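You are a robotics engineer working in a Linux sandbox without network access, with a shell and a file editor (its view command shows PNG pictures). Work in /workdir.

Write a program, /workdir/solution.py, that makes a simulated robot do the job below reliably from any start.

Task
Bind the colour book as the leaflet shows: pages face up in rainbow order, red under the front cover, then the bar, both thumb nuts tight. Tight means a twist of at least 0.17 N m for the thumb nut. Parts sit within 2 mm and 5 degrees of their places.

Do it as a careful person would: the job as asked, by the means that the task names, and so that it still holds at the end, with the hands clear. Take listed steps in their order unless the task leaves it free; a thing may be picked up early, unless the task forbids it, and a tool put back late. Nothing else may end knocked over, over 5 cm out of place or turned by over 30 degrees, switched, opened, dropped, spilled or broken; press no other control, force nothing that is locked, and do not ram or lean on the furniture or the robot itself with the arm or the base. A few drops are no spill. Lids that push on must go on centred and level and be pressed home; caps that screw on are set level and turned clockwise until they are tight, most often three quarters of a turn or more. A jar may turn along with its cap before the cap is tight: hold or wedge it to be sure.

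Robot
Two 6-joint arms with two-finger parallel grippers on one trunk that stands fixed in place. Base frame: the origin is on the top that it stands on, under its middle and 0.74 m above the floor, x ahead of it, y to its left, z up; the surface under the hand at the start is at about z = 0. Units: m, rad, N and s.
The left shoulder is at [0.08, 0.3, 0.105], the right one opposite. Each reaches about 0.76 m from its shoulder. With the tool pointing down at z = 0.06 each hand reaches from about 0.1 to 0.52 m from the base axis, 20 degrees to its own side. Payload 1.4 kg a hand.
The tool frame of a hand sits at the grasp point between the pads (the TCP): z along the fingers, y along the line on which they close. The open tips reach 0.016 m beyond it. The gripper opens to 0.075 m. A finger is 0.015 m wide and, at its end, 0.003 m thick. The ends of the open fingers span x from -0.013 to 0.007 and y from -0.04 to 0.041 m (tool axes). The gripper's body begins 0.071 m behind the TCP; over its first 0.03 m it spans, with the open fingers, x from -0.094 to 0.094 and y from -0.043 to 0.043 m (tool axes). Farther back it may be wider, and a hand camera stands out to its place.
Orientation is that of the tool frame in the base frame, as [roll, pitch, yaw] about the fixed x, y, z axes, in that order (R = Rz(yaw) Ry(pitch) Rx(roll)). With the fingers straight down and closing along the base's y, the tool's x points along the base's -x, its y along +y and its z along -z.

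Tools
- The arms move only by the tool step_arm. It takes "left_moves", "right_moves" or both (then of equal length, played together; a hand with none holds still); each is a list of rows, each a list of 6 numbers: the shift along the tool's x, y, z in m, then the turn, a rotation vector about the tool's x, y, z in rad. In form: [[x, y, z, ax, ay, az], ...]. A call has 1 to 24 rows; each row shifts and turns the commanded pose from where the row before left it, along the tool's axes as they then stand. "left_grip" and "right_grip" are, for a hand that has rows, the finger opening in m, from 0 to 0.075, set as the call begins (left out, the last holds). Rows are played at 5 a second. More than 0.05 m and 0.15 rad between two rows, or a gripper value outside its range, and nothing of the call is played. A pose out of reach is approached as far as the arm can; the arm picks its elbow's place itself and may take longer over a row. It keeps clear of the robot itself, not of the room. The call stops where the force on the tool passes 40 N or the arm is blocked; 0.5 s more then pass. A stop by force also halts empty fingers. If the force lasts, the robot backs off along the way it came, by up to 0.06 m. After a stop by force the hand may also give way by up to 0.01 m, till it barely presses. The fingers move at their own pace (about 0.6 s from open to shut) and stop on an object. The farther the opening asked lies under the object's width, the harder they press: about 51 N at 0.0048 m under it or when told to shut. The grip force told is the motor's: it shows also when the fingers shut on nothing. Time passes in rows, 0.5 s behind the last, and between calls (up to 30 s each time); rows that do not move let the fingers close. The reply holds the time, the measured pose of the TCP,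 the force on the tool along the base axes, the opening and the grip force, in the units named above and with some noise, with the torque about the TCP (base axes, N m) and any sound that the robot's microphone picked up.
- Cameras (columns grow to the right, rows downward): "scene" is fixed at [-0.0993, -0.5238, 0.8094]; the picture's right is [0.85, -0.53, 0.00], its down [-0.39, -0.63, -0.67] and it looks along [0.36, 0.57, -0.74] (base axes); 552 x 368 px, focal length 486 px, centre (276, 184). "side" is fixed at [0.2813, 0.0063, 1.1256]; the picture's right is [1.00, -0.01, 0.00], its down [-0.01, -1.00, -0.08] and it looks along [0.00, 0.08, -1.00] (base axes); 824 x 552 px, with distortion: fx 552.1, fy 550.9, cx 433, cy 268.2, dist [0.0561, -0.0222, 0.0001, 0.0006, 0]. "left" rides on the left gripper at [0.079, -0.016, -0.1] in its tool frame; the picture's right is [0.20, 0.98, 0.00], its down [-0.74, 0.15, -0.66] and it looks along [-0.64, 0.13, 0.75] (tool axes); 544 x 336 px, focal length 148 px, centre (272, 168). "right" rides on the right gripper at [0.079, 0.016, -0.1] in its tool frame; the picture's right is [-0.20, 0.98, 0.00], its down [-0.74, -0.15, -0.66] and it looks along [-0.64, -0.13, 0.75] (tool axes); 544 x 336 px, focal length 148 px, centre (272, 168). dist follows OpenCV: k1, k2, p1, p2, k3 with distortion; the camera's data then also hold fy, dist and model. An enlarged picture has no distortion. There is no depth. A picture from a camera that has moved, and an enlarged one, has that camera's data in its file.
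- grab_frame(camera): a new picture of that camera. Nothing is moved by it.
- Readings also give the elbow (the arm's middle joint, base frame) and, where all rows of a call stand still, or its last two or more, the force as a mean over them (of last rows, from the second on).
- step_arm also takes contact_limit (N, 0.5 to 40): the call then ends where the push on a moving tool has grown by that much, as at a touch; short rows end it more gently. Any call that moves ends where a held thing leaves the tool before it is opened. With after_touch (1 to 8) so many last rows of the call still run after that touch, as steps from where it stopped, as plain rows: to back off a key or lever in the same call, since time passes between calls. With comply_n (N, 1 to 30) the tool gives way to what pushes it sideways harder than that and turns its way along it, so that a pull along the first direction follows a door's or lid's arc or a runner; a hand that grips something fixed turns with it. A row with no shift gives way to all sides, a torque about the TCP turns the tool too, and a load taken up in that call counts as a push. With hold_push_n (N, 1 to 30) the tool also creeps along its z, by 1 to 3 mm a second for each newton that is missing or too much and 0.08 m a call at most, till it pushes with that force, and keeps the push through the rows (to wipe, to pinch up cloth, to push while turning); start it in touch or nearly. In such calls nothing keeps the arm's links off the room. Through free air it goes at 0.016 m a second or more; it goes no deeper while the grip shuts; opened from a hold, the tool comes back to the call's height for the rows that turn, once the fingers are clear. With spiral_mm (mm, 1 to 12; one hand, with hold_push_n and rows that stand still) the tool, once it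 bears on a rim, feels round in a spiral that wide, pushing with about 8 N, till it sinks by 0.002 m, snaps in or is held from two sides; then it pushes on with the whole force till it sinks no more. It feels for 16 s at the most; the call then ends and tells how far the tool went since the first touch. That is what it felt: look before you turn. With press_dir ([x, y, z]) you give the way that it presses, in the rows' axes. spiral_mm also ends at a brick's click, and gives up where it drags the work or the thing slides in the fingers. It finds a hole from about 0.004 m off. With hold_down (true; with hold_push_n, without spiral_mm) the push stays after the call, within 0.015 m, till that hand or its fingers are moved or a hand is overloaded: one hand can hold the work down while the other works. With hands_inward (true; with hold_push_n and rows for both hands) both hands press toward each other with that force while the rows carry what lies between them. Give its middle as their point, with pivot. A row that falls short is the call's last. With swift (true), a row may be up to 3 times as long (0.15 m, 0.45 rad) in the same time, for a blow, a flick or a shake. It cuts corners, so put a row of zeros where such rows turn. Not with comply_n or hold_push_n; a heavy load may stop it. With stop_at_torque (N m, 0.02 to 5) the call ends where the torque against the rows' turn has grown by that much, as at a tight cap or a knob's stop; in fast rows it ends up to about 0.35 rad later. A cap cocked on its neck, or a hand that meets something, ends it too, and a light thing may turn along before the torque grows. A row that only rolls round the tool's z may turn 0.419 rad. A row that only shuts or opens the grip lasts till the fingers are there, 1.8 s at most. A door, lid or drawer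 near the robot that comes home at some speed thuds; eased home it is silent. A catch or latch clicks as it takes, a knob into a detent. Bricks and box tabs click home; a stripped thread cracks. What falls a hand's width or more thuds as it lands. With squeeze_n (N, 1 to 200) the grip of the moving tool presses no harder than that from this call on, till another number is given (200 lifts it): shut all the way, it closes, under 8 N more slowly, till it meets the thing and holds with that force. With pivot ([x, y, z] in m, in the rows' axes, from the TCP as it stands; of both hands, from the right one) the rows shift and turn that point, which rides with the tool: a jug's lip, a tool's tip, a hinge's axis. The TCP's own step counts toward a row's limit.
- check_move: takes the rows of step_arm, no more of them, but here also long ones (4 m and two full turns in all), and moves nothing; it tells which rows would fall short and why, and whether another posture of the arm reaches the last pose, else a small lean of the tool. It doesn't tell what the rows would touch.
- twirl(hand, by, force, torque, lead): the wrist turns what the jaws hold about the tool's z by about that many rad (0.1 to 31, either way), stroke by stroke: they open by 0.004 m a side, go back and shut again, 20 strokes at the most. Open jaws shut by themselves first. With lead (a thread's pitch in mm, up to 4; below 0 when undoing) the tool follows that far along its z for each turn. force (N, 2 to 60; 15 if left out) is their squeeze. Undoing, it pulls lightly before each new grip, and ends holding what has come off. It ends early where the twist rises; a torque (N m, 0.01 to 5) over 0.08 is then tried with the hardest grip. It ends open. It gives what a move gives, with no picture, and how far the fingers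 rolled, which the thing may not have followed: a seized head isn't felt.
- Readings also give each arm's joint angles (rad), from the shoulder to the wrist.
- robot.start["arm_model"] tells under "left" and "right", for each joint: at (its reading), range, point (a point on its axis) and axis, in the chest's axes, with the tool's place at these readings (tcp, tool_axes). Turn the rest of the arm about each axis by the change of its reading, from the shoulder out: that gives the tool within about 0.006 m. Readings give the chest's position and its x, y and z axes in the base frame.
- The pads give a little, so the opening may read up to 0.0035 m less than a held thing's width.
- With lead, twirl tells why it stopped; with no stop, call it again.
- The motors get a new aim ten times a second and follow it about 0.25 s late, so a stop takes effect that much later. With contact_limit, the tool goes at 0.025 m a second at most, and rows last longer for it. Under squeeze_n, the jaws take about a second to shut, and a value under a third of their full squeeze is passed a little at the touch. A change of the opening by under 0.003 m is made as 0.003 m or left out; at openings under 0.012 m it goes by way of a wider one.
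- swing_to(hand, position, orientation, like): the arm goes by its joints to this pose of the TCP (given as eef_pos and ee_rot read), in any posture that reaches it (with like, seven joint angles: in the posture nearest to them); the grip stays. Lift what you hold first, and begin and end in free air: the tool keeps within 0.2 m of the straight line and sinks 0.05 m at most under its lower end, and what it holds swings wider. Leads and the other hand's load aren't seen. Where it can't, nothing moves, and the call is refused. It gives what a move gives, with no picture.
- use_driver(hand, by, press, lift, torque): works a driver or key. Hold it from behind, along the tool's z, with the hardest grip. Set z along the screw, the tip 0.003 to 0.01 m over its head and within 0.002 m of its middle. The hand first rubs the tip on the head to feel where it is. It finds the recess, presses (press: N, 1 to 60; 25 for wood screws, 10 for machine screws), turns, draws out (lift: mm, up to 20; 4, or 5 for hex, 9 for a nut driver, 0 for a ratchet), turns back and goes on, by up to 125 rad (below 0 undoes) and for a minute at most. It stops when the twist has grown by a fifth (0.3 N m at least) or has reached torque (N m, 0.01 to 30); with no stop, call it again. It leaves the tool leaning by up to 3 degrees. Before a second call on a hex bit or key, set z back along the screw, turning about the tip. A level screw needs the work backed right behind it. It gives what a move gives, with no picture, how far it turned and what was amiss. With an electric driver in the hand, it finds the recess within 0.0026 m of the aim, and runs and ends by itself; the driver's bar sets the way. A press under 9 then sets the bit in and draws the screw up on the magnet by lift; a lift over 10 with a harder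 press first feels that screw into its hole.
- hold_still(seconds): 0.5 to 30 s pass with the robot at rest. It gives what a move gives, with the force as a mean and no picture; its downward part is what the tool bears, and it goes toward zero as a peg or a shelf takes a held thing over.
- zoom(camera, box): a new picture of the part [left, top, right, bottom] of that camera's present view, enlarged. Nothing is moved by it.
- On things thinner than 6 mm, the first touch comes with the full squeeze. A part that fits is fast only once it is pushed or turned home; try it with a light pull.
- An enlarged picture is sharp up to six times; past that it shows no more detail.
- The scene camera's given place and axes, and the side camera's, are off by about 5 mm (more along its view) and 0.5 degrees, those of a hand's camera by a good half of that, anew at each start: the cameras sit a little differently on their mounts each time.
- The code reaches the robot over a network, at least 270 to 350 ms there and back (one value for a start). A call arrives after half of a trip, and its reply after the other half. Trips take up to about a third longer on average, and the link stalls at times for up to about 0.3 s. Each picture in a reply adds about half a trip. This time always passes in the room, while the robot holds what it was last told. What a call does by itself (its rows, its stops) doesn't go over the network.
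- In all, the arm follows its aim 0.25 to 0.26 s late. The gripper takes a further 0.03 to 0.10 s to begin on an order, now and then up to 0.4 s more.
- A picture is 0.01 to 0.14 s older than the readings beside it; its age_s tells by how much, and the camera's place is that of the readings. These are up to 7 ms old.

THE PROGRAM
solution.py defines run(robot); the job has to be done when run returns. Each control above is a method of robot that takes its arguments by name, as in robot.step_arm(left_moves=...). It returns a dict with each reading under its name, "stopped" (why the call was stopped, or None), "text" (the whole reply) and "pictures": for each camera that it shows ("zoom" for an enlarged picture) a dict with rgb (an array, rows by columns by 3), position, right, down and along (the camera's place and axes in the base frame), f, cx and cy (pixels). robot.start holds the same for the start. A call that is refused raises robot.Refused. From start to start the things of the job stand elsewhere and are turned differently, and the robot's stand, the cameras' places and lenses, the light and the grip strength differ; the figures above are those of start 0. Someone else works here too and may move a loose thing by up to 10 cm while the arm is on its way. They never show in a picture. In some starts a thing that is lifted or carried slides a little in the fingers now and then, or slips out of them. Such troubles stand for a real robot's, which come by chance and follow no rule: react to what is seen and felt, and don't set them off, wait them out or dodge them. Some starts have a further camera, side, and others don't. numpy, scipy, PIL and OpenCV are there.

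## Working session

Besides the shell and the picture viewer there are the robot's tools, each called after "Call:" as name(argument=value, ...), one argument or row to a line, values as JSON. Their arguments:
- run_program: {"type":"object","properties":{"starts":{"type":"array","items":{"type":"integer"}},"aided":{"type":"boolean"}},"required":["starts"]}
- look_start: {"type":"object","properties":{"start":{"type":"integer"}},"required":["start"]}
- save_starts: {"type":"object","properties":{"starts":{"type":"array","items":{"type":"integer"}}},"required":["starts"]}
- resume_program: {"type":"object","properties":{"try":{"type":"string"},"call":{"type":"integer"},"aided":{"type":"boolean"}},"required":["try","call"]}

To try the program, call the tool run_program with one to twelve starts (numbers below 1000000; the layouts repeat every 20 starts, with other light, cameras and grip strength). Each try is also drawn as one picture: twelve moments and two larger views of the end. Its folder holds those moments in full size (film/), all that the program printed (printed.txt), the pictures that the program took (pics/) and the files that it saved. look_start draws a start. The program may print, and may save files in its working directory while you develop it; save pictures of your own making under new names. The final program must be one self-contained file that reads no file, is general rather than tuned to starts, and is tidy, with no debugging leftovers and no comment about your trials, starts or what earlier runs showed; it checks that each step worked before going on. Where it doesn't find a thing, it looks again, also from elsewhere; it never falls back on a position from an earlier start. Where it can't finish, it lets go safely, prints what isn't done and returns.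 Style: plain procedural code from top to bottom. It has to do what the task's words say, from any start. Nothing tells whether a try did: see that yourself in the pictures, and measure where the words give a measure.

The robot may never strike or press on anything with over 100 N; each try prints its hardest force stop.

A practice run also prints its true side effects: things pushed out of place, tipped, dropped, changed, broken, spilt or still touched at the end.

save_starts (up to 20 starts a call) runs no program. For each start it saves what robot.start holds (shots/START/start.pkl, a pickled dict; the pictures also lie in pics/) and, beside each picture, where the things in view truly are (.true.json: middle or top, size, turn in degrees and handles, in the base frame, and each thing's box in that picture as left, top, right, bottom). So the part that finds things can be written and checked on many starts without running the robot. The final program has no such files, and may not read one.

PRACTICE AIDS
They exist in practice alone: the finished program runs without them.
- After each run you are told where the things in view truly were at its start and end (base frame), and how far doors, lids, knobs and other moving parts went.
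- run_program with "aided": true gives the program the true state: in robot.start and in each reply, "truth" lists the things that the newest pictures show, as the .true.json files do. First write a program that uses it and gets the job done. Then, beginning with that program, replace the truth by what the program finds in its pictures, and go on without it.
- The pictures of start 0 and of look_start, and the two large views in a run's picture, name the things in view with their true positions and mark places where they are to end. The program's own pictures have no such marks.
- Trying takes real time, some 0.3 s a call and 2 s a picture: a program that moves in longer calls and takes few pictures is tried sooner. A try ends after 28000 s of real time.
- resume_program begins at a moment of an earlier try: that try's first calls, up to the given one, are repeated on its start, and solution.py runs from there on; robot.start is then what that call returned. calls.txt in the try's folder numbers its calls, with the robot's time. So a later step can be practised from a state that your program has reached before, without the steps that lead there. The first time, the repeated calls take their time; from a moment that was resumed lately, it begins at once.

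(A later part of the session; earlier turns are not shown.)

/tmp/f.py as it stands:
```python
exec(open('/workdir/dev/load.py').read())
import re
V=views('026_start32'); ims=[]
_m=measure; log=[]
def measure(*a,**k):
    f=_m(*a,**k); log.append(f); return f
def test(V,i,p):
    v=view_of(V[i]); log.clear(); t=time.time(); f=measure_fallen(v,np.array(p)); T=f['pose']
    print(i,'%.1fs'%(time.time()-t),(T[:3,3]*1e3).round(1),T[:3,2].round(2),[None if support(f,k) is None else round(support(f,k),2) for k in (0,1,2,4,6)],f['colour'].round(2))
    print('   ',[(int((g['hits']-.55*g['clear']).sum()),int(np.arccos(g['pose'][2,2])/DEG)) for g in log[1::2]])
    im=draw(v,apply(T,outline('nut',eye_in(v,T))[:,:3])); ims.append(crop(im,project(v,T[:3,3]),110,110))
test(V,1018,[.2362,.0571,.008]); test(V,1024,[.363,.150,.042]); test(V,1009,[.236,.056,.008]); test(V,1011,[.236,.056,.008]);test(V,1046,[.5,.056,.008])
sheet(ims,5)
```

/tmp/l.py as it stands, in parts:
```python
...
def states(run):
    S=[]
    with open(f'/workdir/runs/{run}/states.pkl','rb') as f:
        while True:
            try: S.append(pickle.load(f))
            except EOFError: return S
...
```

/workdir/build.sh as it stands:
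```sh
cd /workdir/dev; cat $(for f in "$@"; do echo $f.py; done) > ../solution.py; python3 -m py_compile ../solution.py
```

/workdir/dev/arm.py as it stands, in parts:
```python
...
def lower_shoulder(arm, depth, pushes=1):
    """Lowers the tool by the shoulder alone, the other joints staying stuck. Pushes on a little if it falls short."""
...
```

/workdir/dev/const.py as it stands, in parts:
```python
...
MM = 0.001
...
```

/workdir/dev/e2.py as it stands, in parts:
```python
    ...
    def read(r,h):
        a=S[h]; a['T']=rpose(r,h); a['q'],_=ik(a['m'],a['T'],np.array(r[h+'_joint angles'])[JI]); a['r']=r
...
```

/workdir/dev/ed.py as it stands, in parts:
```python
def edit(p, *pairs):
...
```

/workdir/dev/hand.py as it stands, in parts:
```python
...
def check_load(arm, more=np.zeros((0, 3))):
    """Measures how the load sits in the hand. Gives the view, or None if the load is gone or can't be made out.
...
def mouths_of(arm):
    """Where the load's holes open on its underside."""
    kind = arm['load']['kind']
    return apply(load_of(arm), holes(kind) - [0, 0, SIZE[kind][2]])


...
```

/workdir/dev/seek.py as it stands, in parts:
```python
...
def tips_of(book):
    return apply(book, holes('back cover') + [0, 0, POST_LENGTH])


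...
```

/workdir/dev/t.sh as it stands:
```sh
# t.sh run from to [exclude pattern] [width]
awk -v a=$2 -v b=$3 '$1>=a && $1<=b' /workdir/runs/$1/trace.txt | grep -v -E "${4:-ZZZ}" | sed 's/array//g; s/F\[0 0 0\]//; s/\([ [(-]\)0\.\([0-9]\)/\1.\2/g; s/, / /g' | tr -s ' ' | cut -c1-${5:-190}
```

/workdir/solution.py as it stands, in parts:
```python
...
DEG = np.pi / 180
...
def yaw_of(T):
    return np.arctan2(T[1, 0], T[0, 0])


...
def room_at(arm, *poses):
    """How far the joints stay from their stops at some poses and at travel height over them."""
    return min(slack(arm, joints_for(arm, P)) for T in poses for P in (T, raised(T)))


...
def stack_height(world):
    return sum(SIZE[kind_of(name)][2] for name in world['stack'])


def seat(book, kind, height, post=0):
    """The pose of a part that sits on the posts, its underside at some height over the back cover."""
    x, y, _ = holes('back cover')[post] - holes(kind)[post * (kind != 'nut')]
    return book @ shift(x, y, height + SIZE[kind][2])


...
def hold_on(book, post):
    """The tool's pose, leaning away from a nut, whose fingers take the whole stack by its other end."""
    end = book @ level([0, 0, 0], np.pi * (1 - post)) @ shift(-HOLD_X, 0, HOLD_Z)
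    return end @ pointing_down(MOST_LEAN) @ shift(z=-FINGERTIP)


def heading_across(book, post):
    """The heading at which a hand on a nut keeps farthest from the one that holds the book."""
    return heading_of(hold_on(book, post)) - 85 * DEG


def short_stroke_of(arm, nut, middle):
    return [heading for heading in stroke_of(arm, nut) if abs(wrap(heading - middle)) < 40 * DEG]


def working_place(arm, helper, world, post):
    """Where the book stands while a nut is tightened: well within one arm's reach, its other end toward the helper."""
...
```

```bash
cd /workdir; cat dev/vis.py dev/det.py
```

```text
# ---------------------------------------------------------------- outlines
# A part's frame sits in the middle of its top face: x along it, y toward its holes, z up.
# An outline is an array of rows: a point, the edge's direction there, the number of the edge.

def line(a, b, number, step=3 * MM):
    a, b = np.array(a, float), np.array(b, float)
    n = max(2, int(norm(b - a) / step))
    t = (np.arange(n)[:, None] + 0.5) / n
    return np.c_[a + t * (b - a), np.tile((b - a) / norm(b - a), (n, 1)), np.full(n, number)]


def arc(centre, radius, number, n=14, middle=0.0, span=2 * np.pi):
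    a = middle + span * ((np.arange(n) + 0.5) / n - 0.5)
    c, s, z = np.cos(a), np.sin(a), np.zeros(n)
    return np.c_[np.c_[c, s, z] * radius + centre, -s, c, z, z + number]


def kind_of(name):
    return name if name in SIZE else name.split()[-1]


def symmetries(kind):
    """The turns that leave a part as it is."""
    n = {'bar': 2, 'nut': NUT_FLATS}.get(kind, 1)
    return [level([0, 0, 0], 2 * np.pi * i / n) for i in range(n)]


def holes(kind):
    if kind == 'nut':
        return np.zeros((1, 3))
    y = 0.0 if kind == 'bar' else HOLE_Y
    return np.array([[-HOLE_X, y, 0], [HOLE_X, y, 0]])


def nut_outline(eye):
    """The edges of a nut: 0 and 1 the near and far rim of its wheel, 2 its flanks, 4 its bore and 6 its boss."""
    _, width, height = SIZE['nut']
    from_top = eye[2] > -NUT_WHEEL / 2
    near, far = (0, -NUT_WHEEL) if from_top else (-NUT_WHEEL, 0)
    corners, down = arc([0, 0, near], width / 2, 0, NUT_FLATS, np.pi / 2)[:, :3], [0, 0, far - near]
    edges = [arc([0, 0, 0 if from_top else -height], BORE_RADIUS, 4, 12)]
    for a, b in zip(corners, np.roll(corners, -1, axis=0)):
        edges.append(line(a, b, 0, 1.8 * MM))
        if (eye - (a + b) / 2)[:2] @ (a + b)[:2] > 0.2 * norm(eye[:2]) * width:
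            edges.append(line(a + down, b + down, 1, 1.8 * MM))
    across = np.cross([0, 0, 1], eye) / (norm(eye[:2]) + 1e-9) * 0.495 * width
    if norm(eye[:2]) > 0.5 * abs(eye[2]):
        edges += [line(across * side, across * side - [0, 0, NUT_WHEEL], 2, 2 * MM) for side in (-1, 1)]
    if not from_top:
        edges += [arc([0, 0, -z], BOSS_RADIUS, 6, 9, np.arctan2(eye[1], eye[0]), 2.4) for z in (NUT_WHEEL, height)]
    return np.vstack(edges)


def outline(kind, eye):
    """The edges of a part as seen from a point in its frame."""
    if kind == 'nut':
        return nut_outline(eye)
    length, width, height = SIZE[kind]
    corners = np.array([[-1, -1], [1, -1], [1, 1], [-1, 1], [-1, -1]]) * [length / 2, width / 2]
    edges = []
    for i in range(4):
        a, b = corners[i], corners[i + 1]
        z = -height if (b - a)[1] * (eye[0] - a[0]) > (b - a)[0] * (eye[1] - a[1]) else 0
        edges.append(line([*a, z], [*b, z], i, (2 if i % 2 else 4) * MM))
    if kind != 'back cover':
        edges += [arc(centre, HOLE_RADIUS, 4 + i) for i, centre in enumerate(holes(kind))]
    return np.vstack(edges)


def bound_outline(kind, eye):
    """The edges of the book's top layer. The bar's are joined by those of the cover beside it, numbered from 20."""
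    edges = outline(kind, eye)
    if kind != 'bar':
        return edges
    down = np.array([0, -HOLE_Y, -SIZE['bar'][2]])
    cover = outline('front cover', eye - down)[::2] + np.r_[down, 0, 0, 0, 20]
    return np.vstack([edges, cover[cover[:, 1] < -SIZE['bar'][1]]])


def post_outline(eye, length):
    """The edges of some length of the posts' tips, as seen from a point in the back cover's frame."""
    edges = []
    for i, foot in enumerate(holes('back cover')):
        tip = foot + [0, 0, POST_LENGTH]
        to_eye = eye - tip
        across = np.cross([0, 0, 1], to_eye) / norm(to_eye[:2]) * POST_RADIUS
        shoulder, away = tip - [0, 0, CHAMFER], np.arctan2(-to_eye[1], -to_eye[0])
        edges.append(arc(tip, TIP_RADIUS, 10 + i, 20))
        steep = (POST_RADIUS - TIP_RADIUS) * to_eye[2] / (CHAMFER * norm(to_eye[:2]))
        hidden = np.arccos(min(1.0, steep))
        edges += [arc(shoulder, POST_RADIUS, 12 + i, 8 if hidden < 0.8 else 2, away + side * (hidden + np.pi / 2) / 2,
                      np.pi / 2 - hidden) for side in (-1, 1)]
        edges += [line(shoulder + across * side, tip + across * side - [0, 0, length], 14 + i, 0.9 * MM)
                  for side in (-1, 1) if length > 2 * CHAMFER]
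    return np.vstack(edges)


def solid_of(kind, T):
    length, width, height = SIZE[kind]
    if kind == 'nut':
        rim = arc([0, 0, 0], width / 2, 0, 16)[:, :2]
    else:
        rim = [(x * length / 2, y * width / 2) for x in (-1, 1) for y in (-1, 1)]
    return apply(T, [[x, y, z] for x, y in rim for z in (0, -height)])


def finger_outline(width):
    corners = FINGER + [0, width / 2, 0]
    return [corners * [1, side, 1] for side in (-1, 1)]


# ---------------------------------------------------------------- pictures

def camera_of(picture):
    U, _, V = np.linalg.svd(np.c_[picture['right'], picture['down'], picture['along']])
    return pose(U @ V, picture['position'])


def project(view, X):
    P = apply(inv(view['camera']), X)
    return P[..., :2] / np.maximum(P[..., 2:], 0.005) * view['f'] + view['centre']


def sample(image, uv):
    flat = uv.reshape(-1, uv.shape[-2], 2).astype(np.float32).clip(-9999, 9999)
    out = cv2.remap(image, flat, None, cv2.INTER_LINEAR)
    return out.reshape(uv.shape[:-1] + image.shape[2:])


def make_view(picture, camera, tool=None, width=0.0):
    """A picture with the pose of its camera, and the part of it that the gripper leaves clear."""
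    rgb = np.asarray(picture['rgb'], np.float32)
    view = dict(rgb=rgb, camera=camera, tool=tool, f=picture['f'], fields={},
                centre=np.array([picture['cx'], picture['cy']]) - 0.5)
    view['image'] = cv2.GaussianBlur(rgb @ OPPONENT, (0, 0), 0.7)
    view['clear'] = np.pad(np.ones(np.subtract(rgb.shape[:2], 4), np.float32), 2)
    return view if tool is None else without(view, [apply(tool, solid) for solid in finger_outline(width) + [PALM]])


def without(view, solids, margin=3):
    """The same view, less what some convex solids hide."""
    hidden = np.zeros(view['clear'].shape, np.uint8)
    for solid in solids:
        corners = project(view, solid).clip(-9999, 9999).round().astype(np.int32)
        cv2.fillPoly(hidden, [cv2.convexHull(corners)], 1)
    hidden = cv2.dilate(hidden, np.ones((2 * margin + 1, 2 * margin + 1)))
    return dict(view, clear=view['clear'] * (1 - hidden), fields={})


def through_hole(view, kind, T, hole):
    """The same view, less all that doesn't show through one hole of a part."""
    clear = view['clear']
    for z in (0, -SIZE[kind][2]):
        rim = project(view, apply(T, arc(holes(kind)[hole] + [0, 0, z], HOLE_RADIUS - 0.3 * MM, 0, 24)[:, :3]))
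        clear = clear * cv2.fillPoly(np.zeros_like(clear), [rim.round().astype(np.int32)], 1)
    return dict(view, clear=clear, fields={})


def edge_field(image):
    """Thin edges as vectors of doubled angle, of length 1 where the edge is plain to see."""
    gx, gy = cv2.Sobel(image, -1, 1, 0) / 8, cv2.Sobel(image, -1, 0, 1) / 8
    z = ((gx + 1j * gy) ** 2).sum(2)
    g, angle = np.sqrt(np.abs(z)), np.angle(z) / 2
    grid = np.dstack(np.meshgrid(np.arange(g.shape[1]), np.arange(g.shape[0])))
    normal = np.dstack([np.cos(angle), np.sin(angle)])
    ridge = (g >= sample(g, grid + normal)) & (g >= sample(g, grid - normal))
    strength = ridge * g ** 2 / (g ** 2 + FAINT_EDGE ** 2)
    return (np.dstack([np.cos(2 * angle), np.sin(2 * angle)]) * strength[..., None]).astype(np.float32)


def blurred_field(view, blur):
    fields = view['fields']
    if 0 not in fields:
        fields[0] = edge_field(view['image']) * view['clear'][..., None]
    if blur not in fields:
        fields[blur] = cv2.GaussianBlur(fields[0], (0, 0), blur) * (blur * 2.5)
    return fields[blur]


def normals_at(view, X, along):
    uv = project(view, X)
    t = project(view, X + along * 1e-4) - uv
    return uv, t[..., ::-1] * [-1, 1] / (norm(t, axis=-1, keepdims=True) + 1e-12)


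def match(view, edges, T, offsets, blur):
    """How well an outline lies on the picture's edges at each of many offsets from a pose."""
    R = Rotation.from_rotvec(offsets[:, 3:]).as_matrix() @ T[:3, :3]
    X = edges[:, :3] @ R.transpose(0, 2, 1) + (T[:3, 3] + offsets[:, :3])[:, None]
    uv, n = normals_at(view, X, edges[:, 3:6] @ R.transpose(0, 2, 1))
    z = sample(blurred_field(view, blur), uv)
    fit = z[..., 0] * (n[..., 0] ** 2 - n[..., 1] ** 2) + z[..., 1] * 2 * n[..., 0] * n[..., 1]
    return (fit.clip(-0.2, 1) + 0.3 * (1 - sample(view['clear'], uv))).mean(1)


def eye_in(view, T):
    return apply(inv(T), view['camera'][:3, 3])


def pixel_size(view, T):
    return apply(inv(view['camera']), T[:3, 3])[2] / view['f']


def search(view, edges, T, spread):
    """A random search, from coarse to fine, for the pose near T that fits an outline best."""
    rng = np.random.default_rng(0)
    spread = np.asarray(spread, float)
    reach = max(spread[:3].max(), spread[3:].max() * np.abs(edges[:, :3]).max() / 2) / pixel_size(view, T)
    offsets = rng.normal(size=(1200, 6)) * spread
    offsets[0] = 0
    for step in range(9):
        blur = min((1, 1.5, 2, 3, 4, 6), key=lambda b: abs(b - reach * 0.4 * 0.7 ** step))
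        score = match(view, edges, T, offsets, blur) - 0.003 * ((offsets / (spread + 1e-9)) ** 2).sum(1)
        best = offsets[np.argsort(-score)[:30]]
        noise = (best[rng.integers(30, size=300)] - best[rng.integers(30, size=300)]) * 0.4
        noise += rng.normal(size=(300, 6)) * spread * 0.3 * 0.7 ** step
        offsets = np.vstack([best, best[rng.integers(30, size=300)] + noise])
    return moved(T, offsets[0])


def edge_hits(view, edges, T, reach):
    """For each point of an outline: its pixel, its normal, how far off the edge is, and how sure that is."""
    uv, n = normals_at(view, apply(T, edges[:, :3]), edges[:, 3:6] @ T[:3, :3].T)
    s = np.arange(-reach - 0.75, reach + 0.76, 0.25)
    across = uv[:, None] + n[:, None] * s[:, None]
    along = n[:, None, ::-1] * [-0.7, 0.7]
    profile = sum(sample(view['image'], across + k * along) for k in (-1, 0, 1)) / 3
    g = norm(profile[:, 4:] - profile[:, :-4], axis=2)
    g, s = (g[:, :-2] + 2 * g[:, 1:-1] + g[:, 2:]) / 4, s[3:-3]
    peaks = (g[:, 1:-1] >= g[:, :-2]) & (g[:, 1:-1] >= g[:, 2:])
    k = (peaks * g[:, 1:-1] * np.exp(-0.5 * (s[1:-1] / reach * 1.5) ** 2)).argmax(1)
    rows = np.arange(len(g))
    a, b, c = g[rows, k], g[rows, k + 1], g[rows, k + 2]
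    offset = s[k + 1] + 0.125 * ((a - c) / (a - 2 * b + c - 1e-6)).clip(-1, 1)
    clear = sample(view['clear'], uv) > 0.99
    return uv, n, offset, clear * peaks[rows, k] * b ** 2 / (b ** 2 + FAINT_EDGE ** 2), clear


def refine(view, edges, T, prior, spread, reaches=(3, 2, 2, 1.5)):
    """Fits an outline to a fraction of a pixel."""
    stiffness = np.diag(1 / (np.asarray(spread) + 1e-7) ** 2)
    for reach in reaches:
        uv, n, offset, weight, clear = edge_hits(view, edges, T, reach)
        J = np.array([((project(view, apply(moved(T, d), edges[:, :3])) - uv) * n).sum(1) / 1e-5
                      for d in np.eye(6) * 1e-5]).T
        d = np.zeros(6)
        for _ in range(5):
            w = weight / (1 + ((J @ d - offset) / (reach / 4)) ** 2) / EDGE_NOISE ** 2
            information = J.T @ (J * w[:, None])
            d = np.linalg.solve(information + stiffness, J.T @ (w * offset) + stiffness @ gap(prior, T))
        T = moved(T, d)
    return dict(pose=T, information=information, numbers=edges[:, 6], clear=clear,
                hits=weight * (np.abs(J @ d - offset) < 1.0))


def support(fit, *numbers, least=5):
    """The share of some edges that was found, of what was in view; None if too little was in view."""
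    chosen = np.isin(fit['numbers'], numbers) & fit['clear']
    return float(fit['hits'][chosen].mean()) if chosen.sum() >= least else None


# ---------------------------------------------------------------- finding parts

def candidates(view, kind, height, count):
    """Level poses at which a part's outline shows in the picture, laid flat as seen from above."""
    cell = (1.0 if kind == 'nut' else 1.5) * MM
    centre = view['camera'][:2, 3] + 0.13 * view['camera'][:2, 2]
    xs, ys = (np.arange(c - 0.26, c + 0.26, cell) for c in centre)
    ground = np.dstack([*np.meshgrid(xs, ys), np.full((len(ys), len(xs)), height)])
    uv = project(view, ground)
    clear = cv2.erode(sample(view['clear'], uv), np.ones((3, 3)))
    field = cv2.GaussianBlur(edge_field(sample(view['image'], uv)) * clear[..., None], (0, 0), 1.5) * 3.75
    edges = outline(kind, np.array([0, 0, 1.0]))
    edges = edges[edges[:, 6] != 1] if kind == 'nut' else edges[edges[:, 6] < 4]
    yaws = [0.0] if kind == 'nut' else np.arange(-90, 90, 3) * DEG
    r = int(np.abs(edges[:, :2]).max() * 1.1 / cell) + 2
    scores = []
    for yaw in yaws:
        col, row = (apply(level([0, 0, 0], yaw), edges[:, :3])[:, :2] / cell + r).round().astype(int).T
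        angle = 2 * (np.arctan2(edges[:, 4], edges[:, 3]) + yaw + np.pi / 2)
        kernel = np.zeros((2, 2 * r + 1, 2 * r + 1), np.float32)
        kernel[:, row, col] = np.array([np.cos(angle), np.sin(angle)]) / len(edges)
        scores.append(sum(cv2.filter2D(field[..., i], -1, kernel[i], borderType=cv2.BORDER_CONSTANT)
                          for i in range(2)))
    best, which = np.max(scores, 0), np.argmax(scores, 0)
    peaks = np.argwhere((best == cv2.dilate(best, np.ones((11, 11)))) & (best > 0.22))
    peaks = sorted(map(tuple, peaks), key=lambda at: -best[at])[:count]
    return [level(ground[at], yaws[which[at]]) for at in peaks]


def colours_at(view, T, points):
    uv = project(view, apply(T, points))
    return sample(view['rgb'], uv)[sample(view['clear'], uv) > 0.99]


def hole_contrast(view, kind, T):
    """How plainly the less plain of a part's holes shows at a pose."""
    contrasts = []
    for centre in holes(kind):
        inner, outer = (colours_at(view, T, arc(centre, r, 0, 12)[:, :3]) for r in (1.8 * MM, 6.2 * MM))
        if min(len(inner), len(outer)) > 8:
            around = np.median(outer, 0)
            contrasts.append((norm(inner - around, axis=1).mean() - norm(outer - around, axis=1).mean())
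                             / (norm(around) + 40))
    return min(contrasts, default=0.0)


def face_colour(view, kind, T):
    """Hue in degrees, saturation and brightness of the plain strip that carries the holes."""
    if kind == 'nut':
        points = arc([0, 0, 0], 8 * MM, 0, 24)[:, :3]
    else:
        xs = np.r_[-0.069, -0.062, np.linspace(-0.036, 0.036, 9), 0.062, 0.069]
        points = np.array([[x, holes(kind)[0, 1] + y, 0] for x in xs for y in (-4 * MM, 4 * MM)])
    colours = colours_at(view, T, points)
    colour = np.median(colours, 0) if len(colours) else np.zeros(3)
    return cv2.cvtColor(colour.reshape(1, 1, 3).astype(np.float32) / 255, cv2.COLOR_RGB2HSV)[0, 0]


def colour_gap(a, b):
    """How unlike two colours are. Glare changes the saturation much more than the hue, unless the colour is pale."""
    hue = wrap((a[0] - b[0]) * DEG) / (10 * DEG) * min(a[1], b[1], 0.4) / 0.4
    return np.hypot(hue, (min(a[1], 0.6) - min(b[1], 0.6)) / 0.15)


def navy(colour):
    return 205 < colour[0] < 262 and colour[2] < 0.55


def brass_share(fit):
    """How much of what a fitted nut covers in the picture has the colour of brass."""
    view = fit['view']
    covered = view['clear'] > without(view, [solid_of('nut', fit['pose'])], 0)['clear']
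    hue, saturation, _ = cv2.cvtColor(view['rgb'] / 255, cv2.COLOR_RGB2HSV)[covered].T
    return ((28 < hue) & (hue < 58) & (saturation > 0.2)).sum() / max(1, len(hue))


def measure(view, kind, guess, spread, turnable=True, shape=outline):
    """Fits a part near a guessed pose. A page is turned end for end if its holes show on the other side."""
    spread = np.r_[spread[:5], 0.2] if kind == 'nut' else spread
    edges = shape(kind, eye_in(view, guess))
    T = search(view, edges if kind in ('nut', 'bar') else edges[edges[:, 6] < 4], guess, spread)
    if turnable and kind in ('page', 'front cover'):
        if hole_contrast(view, kind, T @ HALF_TURN) > hole_contrast(view, kind, T) + 0.04:
            T, guess = T @ HALF_TURN, guess @ HALF_TURN
    fit = refine(view, shape(kind, eye_in(view, T)), T, guess, spread)
    sides = [support(fit, i, least=8) for i in range(2 if kind == 'nut' else 4)]
    return dict(fit, kind=kind, view=view, sides=sorted(side for side in sides if side is not None),
                holes=hole_contrast(view, kind, fit['pose']), colour=face_colour(view, kind, fit['pose']))


def sound(fit, least=0.5, mean=0.75):
    """Whether enough of a part's outline was found to rely on the fit."""
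    sides = fit['sides']
    in_view = sides and fit['clear'].mean() > 0.3 if fit['kind'] == 'nut' else len(sides) >= 3
    return bool(in_view) and sides[0] >= least and np.mean(sides) >= mean


def shows_bar_and_cover(fit):
    """The like for the bar on the book, where any one edge may be lost against a ground of its own colour."""
    lengthwise, ends = ([found for found in (support(fit, i) for i in numbers) if found is not None]
                        for numbers in ((0, 2, 20), (1, 3, 21, 23)))
    return np.sum(np.array(lengthwise) > 0.4) > 1 and max(ends, default=0) > 0.7 and np.mean(lengthwise + ends) > 0.61


def measure_posts(view, book, spread, which=(0, 1), length=0.0095):
    """Fits the posts' tips near a guessed pose of the back cover. Tells for each post how much of it was found."""
    edges = post_outline(eye_in(view, book), length)
    edges = edges[np.isin(edges[:, 6] % 2, which)]
    fit = refine(view, edges, search(view, edges, book, spread), book, spread)
    return dict(fit, found=[support(fit, 10 + i, 12 + i, 14 + i) or 0.0 for i in (0, 1)])


def measure_fallen(view, point):
    """Fits a nut near a point, whether it lies on its boss, on its top or on its side."""
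    lies = [(0, 0), (np.pi, 0)] + [(np.pi / 2, yaw) for yaw in np.arange(0, 360, 30) * DEG]
    fits = []
    for tilt, yaw in lies:
        fit = dict(pose=level(point, yaw) @ tilted(tilt) @ shift(z=NUT_WHEEL / 2))
        for size in (7 * MM, 1.5 * MM):
            fit = measure(view, 'nut', fit['pose'], np.array([size, size, size, 0.17, 0.17, 0.17]))
        fits.append(fit)
    return max(fits, key=lambda fit: (fit['hits'] - 0.55 * fit['clear']).sum())
```

```bash
cd /workdir; sh dev/t.sh 053_start83 590 700 "measure |measure_posts|tips_in|tip_thr|set_aim" 170 | head -70
```

```text
 601 882 lower_shoulder L .0083 = True z [40.8 39. ] F[-4. 4.9 -.4]
 602 882 check_load L = v602 (1.4 -.2 -7.8 y-.5 t0.4) w17.1 z [41.2 39.9] 
 602 882 < pass_rim = (316.3 14.3 5.3 y-91.3 t0.0) 
 602 882 > pass_rim L (315.7 14.9 5.3 y-91.3 t0.0) .0110 .0022 6
 603 884 move L (333.9 15.8 55.9 y89.2 t179.6) = True (([ .2 0. -2.3 6.1 6.3 1.6]) ([ 6.7 -8.6 1.7]))
 604 884 check_load L = v604 (1.4 -.3 -7.6 y-.4 t0.7) w17.1 z [38.3 38.2] 
 606 886 check_load L = v606 (1.2 -.5 -6.4 y-.5 t1.9) w17.1 z [38.4 40.3] 
 608 888 check_load L = v608 (1.2 -.5 -6.5 y-.6 t2.0) w17.1 z [38.4 40.6] 
 610 891 check_load L = v610 (1.3 -.3 -7.7 y-.4 t0.9) w17.1 z [38.1 38.4] 
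 612 893 check_load L = v612 (1.5 -.2 -7.8 y-.4 t0.8) w17.1 z [37.9 38.4] 
 614 898 lower_shoulder L .0056 = True z [36.5 36.5] F[-7.2 9.8 1.4]
 615 898 check_load L = v615 (1.5 -.4 -7.5 y-.3 t0.7) w17.1 z [37.4 37.3] 
 616 898 check_load L = v616 (1.5 -.3 -7.7 y-.3 t0.8) w17.1 z [37.2 37.2] 
 618 900 check_load L = v618 (1.5 -.4 -7.4 y-.3 t0.6) w17.1 z [38.1 37.9] 
 620 902 check_load L = v620 (1.5 -.3 -7.6 y-.3 t0.8) w17.1 z [38.1 38.2] 
 622 905 check_load L = v622 (1.5 -.3 -7.6 y-.3 t0.8) w17.1 z [38.5 38.3] 
 624 907 check_load L = v624 (1.4 -.2 -7.8 y-.3 t0.9) w17.1 z [40. 40.3] 
 626 909 check_load L = v626 (1.4 -.2 -7.8 y-.3 t0.9) w17.1 z [39.1 39.5] 
 628 912 check_load L = v628 (1.4 -.2 -7.8 y-.3 t0.9) w17.1 z [39.2 39.4] 
 630 914 check_load L = v630 (1.4 -.2 -7.8 y-.3 t0.9) w17.1 z [39.2 39.4] 
 632 916 check_load L = v632 (1.5 -.2 -7.7 y-.3 t0.9) w17.1 z [39.5 39.4] 
 633 919 lower_shoulder L .0067 = True z [34.8 33.8] F[-2.4 2.2 0. ]
 634 919 check_load L = v634 (1.4 -.3 -7.6 y-.3 t0.8) w17.1 z [35.4 34.4] 
 635 919 check_load L = v635 (1.4 -.3 -7.8 y-.3 t0.9) w17.1 z [35.1 34.3] 
 637 922 check_load L = v637 (1.4 -.3 -7.8 y-.3 t0.9) w17.1 z [35.4 34.6] 
 639 924 check_load L = v639 (1.5 -.3 -7.8 y-.3 t0.9) w17.1 z [39.6 39.6] 
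 641 926 check_load L = v641 (1.5 -.3 -7.7 y-.3 t0.9) w17.1 z [39.1 39. ] 
 643 928 check_load L = v643 (1.5 -.3 -7.8 y-.3 t0.9) w17.1 z [39.1 39. ] 
 645 930 check_load L = v645 (1.5 -.3 -7.8 y-.3 t0.9) w17.1 z [39.1 39. ] 
 647 933 check_load L = v647 (1.5 -.3 -7.8 y-.3 t0.9) w17.1 z [39. 39.] 
 649 935 check_load L = v649 (1.5 -.2 -7.9 y-.3 t0.9) w17.1 z [38.6 38.8] 
 651 939 lower_shoulder L .0059 = True z [37.4 37. ] F[-2.4 2. 3.6]
 652 939 check_load L = v652 (1.4 -.3 -7.5 y-.3 t0.5) w17.1 z [38.6 37.4] 
 653 939 check_load L = v653 (1.5 -.2 -7.8 y-.3 t0.7) w17.1 z [38.1 37.2] 
 655 942 check_load L = v655 (1.5 -.3 -7.7 y-.3 t0.7) w17.1 z [38.9 38.1] 
 657 944 check_load L = v657 (1.5 -.2 -7.8 y-.3 t0.8) w17.1 z [38.9 38.2] 
 659 946 check_load L = v659 (1.4 -.2 -7.8 y-.3 t0.8) w17.1 z [39. 38.2] 
 661 949 check_load L = v661 (1.4 -.2 -7.9 y-.4 t0.9) w17.1 z [41.4 41.5] 
 663 951 check_load L = v663 (1.4 -.2 -7.9 y-.4 t0.9) w17.1 z [40.4 40.7] 
 665 953 check_load L = v665 (1.4 -.2 -7.9 y-.4 t0.9) w17.1 z [40.6 40.6] 
 667 955 check_load L = v667 (1.4 -.2 -7.9 y-.4 t0.9) w17.1 z [40.8 40.7] 
 669 958 check_load L = v669 (1.2 -.3 -7.3 y-.3 t0.5) w17.1 z [41.8 40.8] 
 671 962 lower_shoulder L .0083 = True z [38. 36.6] F[-2.7 3.1 3.5]
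 672 962 check_load L = v672 (1.4 -.2 -8.0 y-.3 t1.5) w17.1 z [36.9 37.1] 
 673 962 check_load L = v673 (1.4 -.2 -8.1 y-.3 t1.6) w17.1 z [36.8 37.2] 
 675 965 check_load L = v675 (1.4 -.2 -8.1 y-.3 t1.5) w17.1 z [37.5 37.8] 
 677 967 check_load L = v677 (1.4 -.2 -8.0 y-.3 t1.5) w17.1 z [37.8 38.2] 
 679 969 check_load L = v679 (1.4 -.2 -8.2 y-.3 t1.7) w17.1 z [38.1 38.8] 
 681 972 check_load L = v681 (1.3 -.2 -8.0 y-.3 t1.6) w17.1 z [39.1 39.7] 
 683 974 check_load L = v683 (1.1 -.3 -7.6 y-.3 t1.3) w17.1 z [38.8 38.8] 
 685 976 check_load L = v685 (1.5 -.3 -7.7 y-.3 t1.2) w17.1 z [38.9 38.9] 
 687 980 lower_shoulder L .0059 = True z [37.7 37.1] F[-4.8 5.7 2.5]
 688 980 check_load L = v688 (1.4 -.3 -7.7 y-.3 t1.1) w17.1 z [38.1 37.3] 
 689 980 check_load L = v689 (1.4 -.2 -7.8 y-.3 t1.1) w17.1 z [38.1 37.3] 
 691 983 check_load L = v691 (1.4 -.3 -7.7 y-.3 t1.1) w17.1 z [38.9 38.1] 
 693 986 check_load L = v693 (1.4 -.3 -7.7 y-.3 t1.1) w17.1 z [39. 38.1] 
 695 988 check_load L = v695 (1.4 -.3 -7.7 y-.3 t1.1) w17.1 z [39.5 38.8] 
 697 990 check_load L = v697 (1.4 -.3 -7.8 y-.3 t1.1) w17.1 z [40. 40.] 
 699 992 check_load L = v699 (1.4 -.2 -7.8 y-.3 t1.1) w17.1 z [38.9 38.9] 
```

```bash
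cd /workdir; cat dev/ed.py; python3 - <<'E'
import sys; sys.path.insert(0,'dev')
from ed import edit
edit('hand',('''        rim = tips_of(book)[0, 2] - depth
        if not lower_shoulder(arm, mouths_of(arm)[:, 2].max() - rim + 0.0045) or check_load(arm) is None:
            return None
        over = mouths_of(arm)[:, 2].max() - rim
        if over < -2.3 * MM:
''','''        over = sink_past(arm, tips_of(book)[0, 2] - depth)
        if over is None:
            return None
        if over < -2.3 * MM:
'''),
('''def pass_rim(arm, world''','''def sink_past(arm, rim):
    """Lowers the load to well under a rim, once more if in doubt. Gives how far over the rim it ends, or None."""
    over = mouths_of(arm)[:, 2].max() - rim
    for _ in range(2):
        if not lower_shoulder(arm, over + 0.0045) or check_load(arm) is None:
            return None
        over = mouths_of(arm)[:, 2].max() - rim
        if not -2.3 * MM <= over <= -1.2 * MM:
            break
    return over


def pass_rim(arm, world'''))
E
sh build.sh const geo vis det arm seek hand nut; python3 dev/lint.py; grep -n "STATE" runs/053_start92/trace.txt; cat dev/embed.py
```

```text
def edit(p, *pairs):
    p='/workdir/dev/'+p+'.py'; s=open(p).read()
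    for a,b in pairs:
        if isinstance(a,tuple):
            i=s.index(a[0]); a=s[i:s.index(a[1],i) if a[1] else None]
        assert s.count(a)==1,(p,a,s.count(a))
        s=s.replace(a,b)
    open(p,'w').write(s)
unused ['run'] twice set()
bind undefined {'refusal'}
1994 lines
295:  99   131  STATE ('add_layer', 'pink page')
364: 138   188  STATE ('add_layer', 'purple page')
457: 195   289  STATE ('add_layer', 'blue page')
557: 258   395  STATE ('add_layer', 'green page')
628: 293   447  STATE ('add_layer', 'yellow page')
719: 345   523  STATE ('add_layer', 'orange page')
861: 426   652  STATE ('add_layer', 'red page')
962: 489   739  STATE ('add_layer', 'front cover')
1059: 547   837  STATE ('add_layer', 'bar')
1158: 606   928  STATE ('add_nut', 0)
1406: 802  1338  STATE ('add_nut', 1)
1689:1015  1802  STATE ('tighten', 0)
import sys,pickle,zlib,base64
out=[]
for a in sys.argv[1:]:
    run,call=a.split(':'); S=[]
    with open(f'/workdir/runs/{run}/states.pkl','rb') as f:
        while True:
            try: S.append(pickle.load(f))
            except EOFError: break
    s=min(S,key=lambda s:abs(s['call']-int(call))); print(run,s['call'],s['clock'],s['at']); out.append(s)
open('/workdir/solution.py','a').write('_STATES = %r\n'%base64.b64encode(zlib.compress(pickle.dumps(out))))
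```

```bash
cd /workdir; cat > /tmp/s.py <<'E'
import pickle, glob, time
exec(open('/workdir/solution.py').read())
for run in sorted(glob.glob('/workdir/runs/053_*')):
    S=[]
    with open(run+'/states.pkl','rb') as f:
        while True:
            try: S.append(pickle.load(f))
            except EOFError: break
    s=[s for s in S if s['at']==('tighten',0)][0]
    arms,world=s['arms'],s['world']
    t=time.time(); out=[]
    for post in (0,1):
        p=working_place(arms[0],arms[1],world,post)
        nut=seat(p,'nut',stack_height(world),post)
        out.append((np.round(p[:2,3]*1e3).tolist(),round(yaw_of(p)/DEG),len(short_stroke_of(arms[0],nut,heading_across(p,post))),round(room_at(arms[1],hold_on(p,post)),2)))
    print(run[-7:],np.round(world['home'][:2,3]*1e3),round(yaw_of(world['home'])/DEG),out,round(time.time()-t,1))
E
python3 /tmp/s.py
```

```text
start82 [318.  -1.] -83 [([270.0, -1.0], -125, 16, np.float64(0.46)), ([290.0, -1.0], 52, 16, np.float64(0.49))] 0.6
start83 [316.  14.] -92 [([290.0, 14.0], -126, 16, np.float64(0.54)), ([290.0, 14.0], 54, 16, np.float64(0.54))] 0.4
start84 [326.  -0.] -86 [([280.0, -0.0], -126, 16, np.float64(0.49)), ([290.0, -0.0], 52, 16, np.float64(0.52))] 0.5
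start85 [317.   3.] -90 [([290.0, 3.0], -127, 16, np.float64(0.5)), ([290.0, 3.0], 53, 16, np.float64(0.5))] 0.4
start86 [326.  -0.] -85 [([280.0, -0.0], -126, 16, np.float64(0.47)), ([290.0, -0.0], 52, 16, np.float64(0.49))] 0.5
start87 [305.  90.] -85 [([290.0, 90.0], -120, 16, np.float64(0.79)), ([290.0, 90.0], 60, 16, np.float64(0.79))] 0.4
start88 [310.  83.] -91 [([290.0, 83.0], -121, 16, np.float64(0.76)), ([290.0, 83.0], 59, 16, np.float64(0.76))] 0.4
start91 [272. 219.] -91 [([272.0, 219.0], -112, 16, np.float64(1.16)), ([272.0, 219.0], 68, 16, np.float64(1.16))] 0.5
start92 [327. 112.] -87 [([290.0, 112.0], -119, 16, np.float64(0.83)), ([290.0, 112.0], 61, 16, np.float64(0.83))] 0.4
start95 [331. 106.] -94 [([290.0, 106.0], -120, 16, np.float64(0.84)), ([290.0, 106.0], 60, 16, np.float64(0.84))] 0.4
start97 [282.  40.] -85 [([282.0, 40.0], -123, 16, np.float64(0.57)), ([282.0, 40.0], 57, 16, np.float64(0.57))] 0.4
start98 [306.  93.] -93 [([290.0, 93.0], -120, 16, np.float64(0.79)), ([290.0, 93.0], 60, 16, np.float64(0.79))] 0.4
```

```bash
cd /workdir; sh build.sh const geo vis det arm seek hand nut trace; cp solution.py dev/sol_054.txt; df -h /workdir | tail -1
```

```text
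/dev/vda        252G  7.8G   74G  10% /
```

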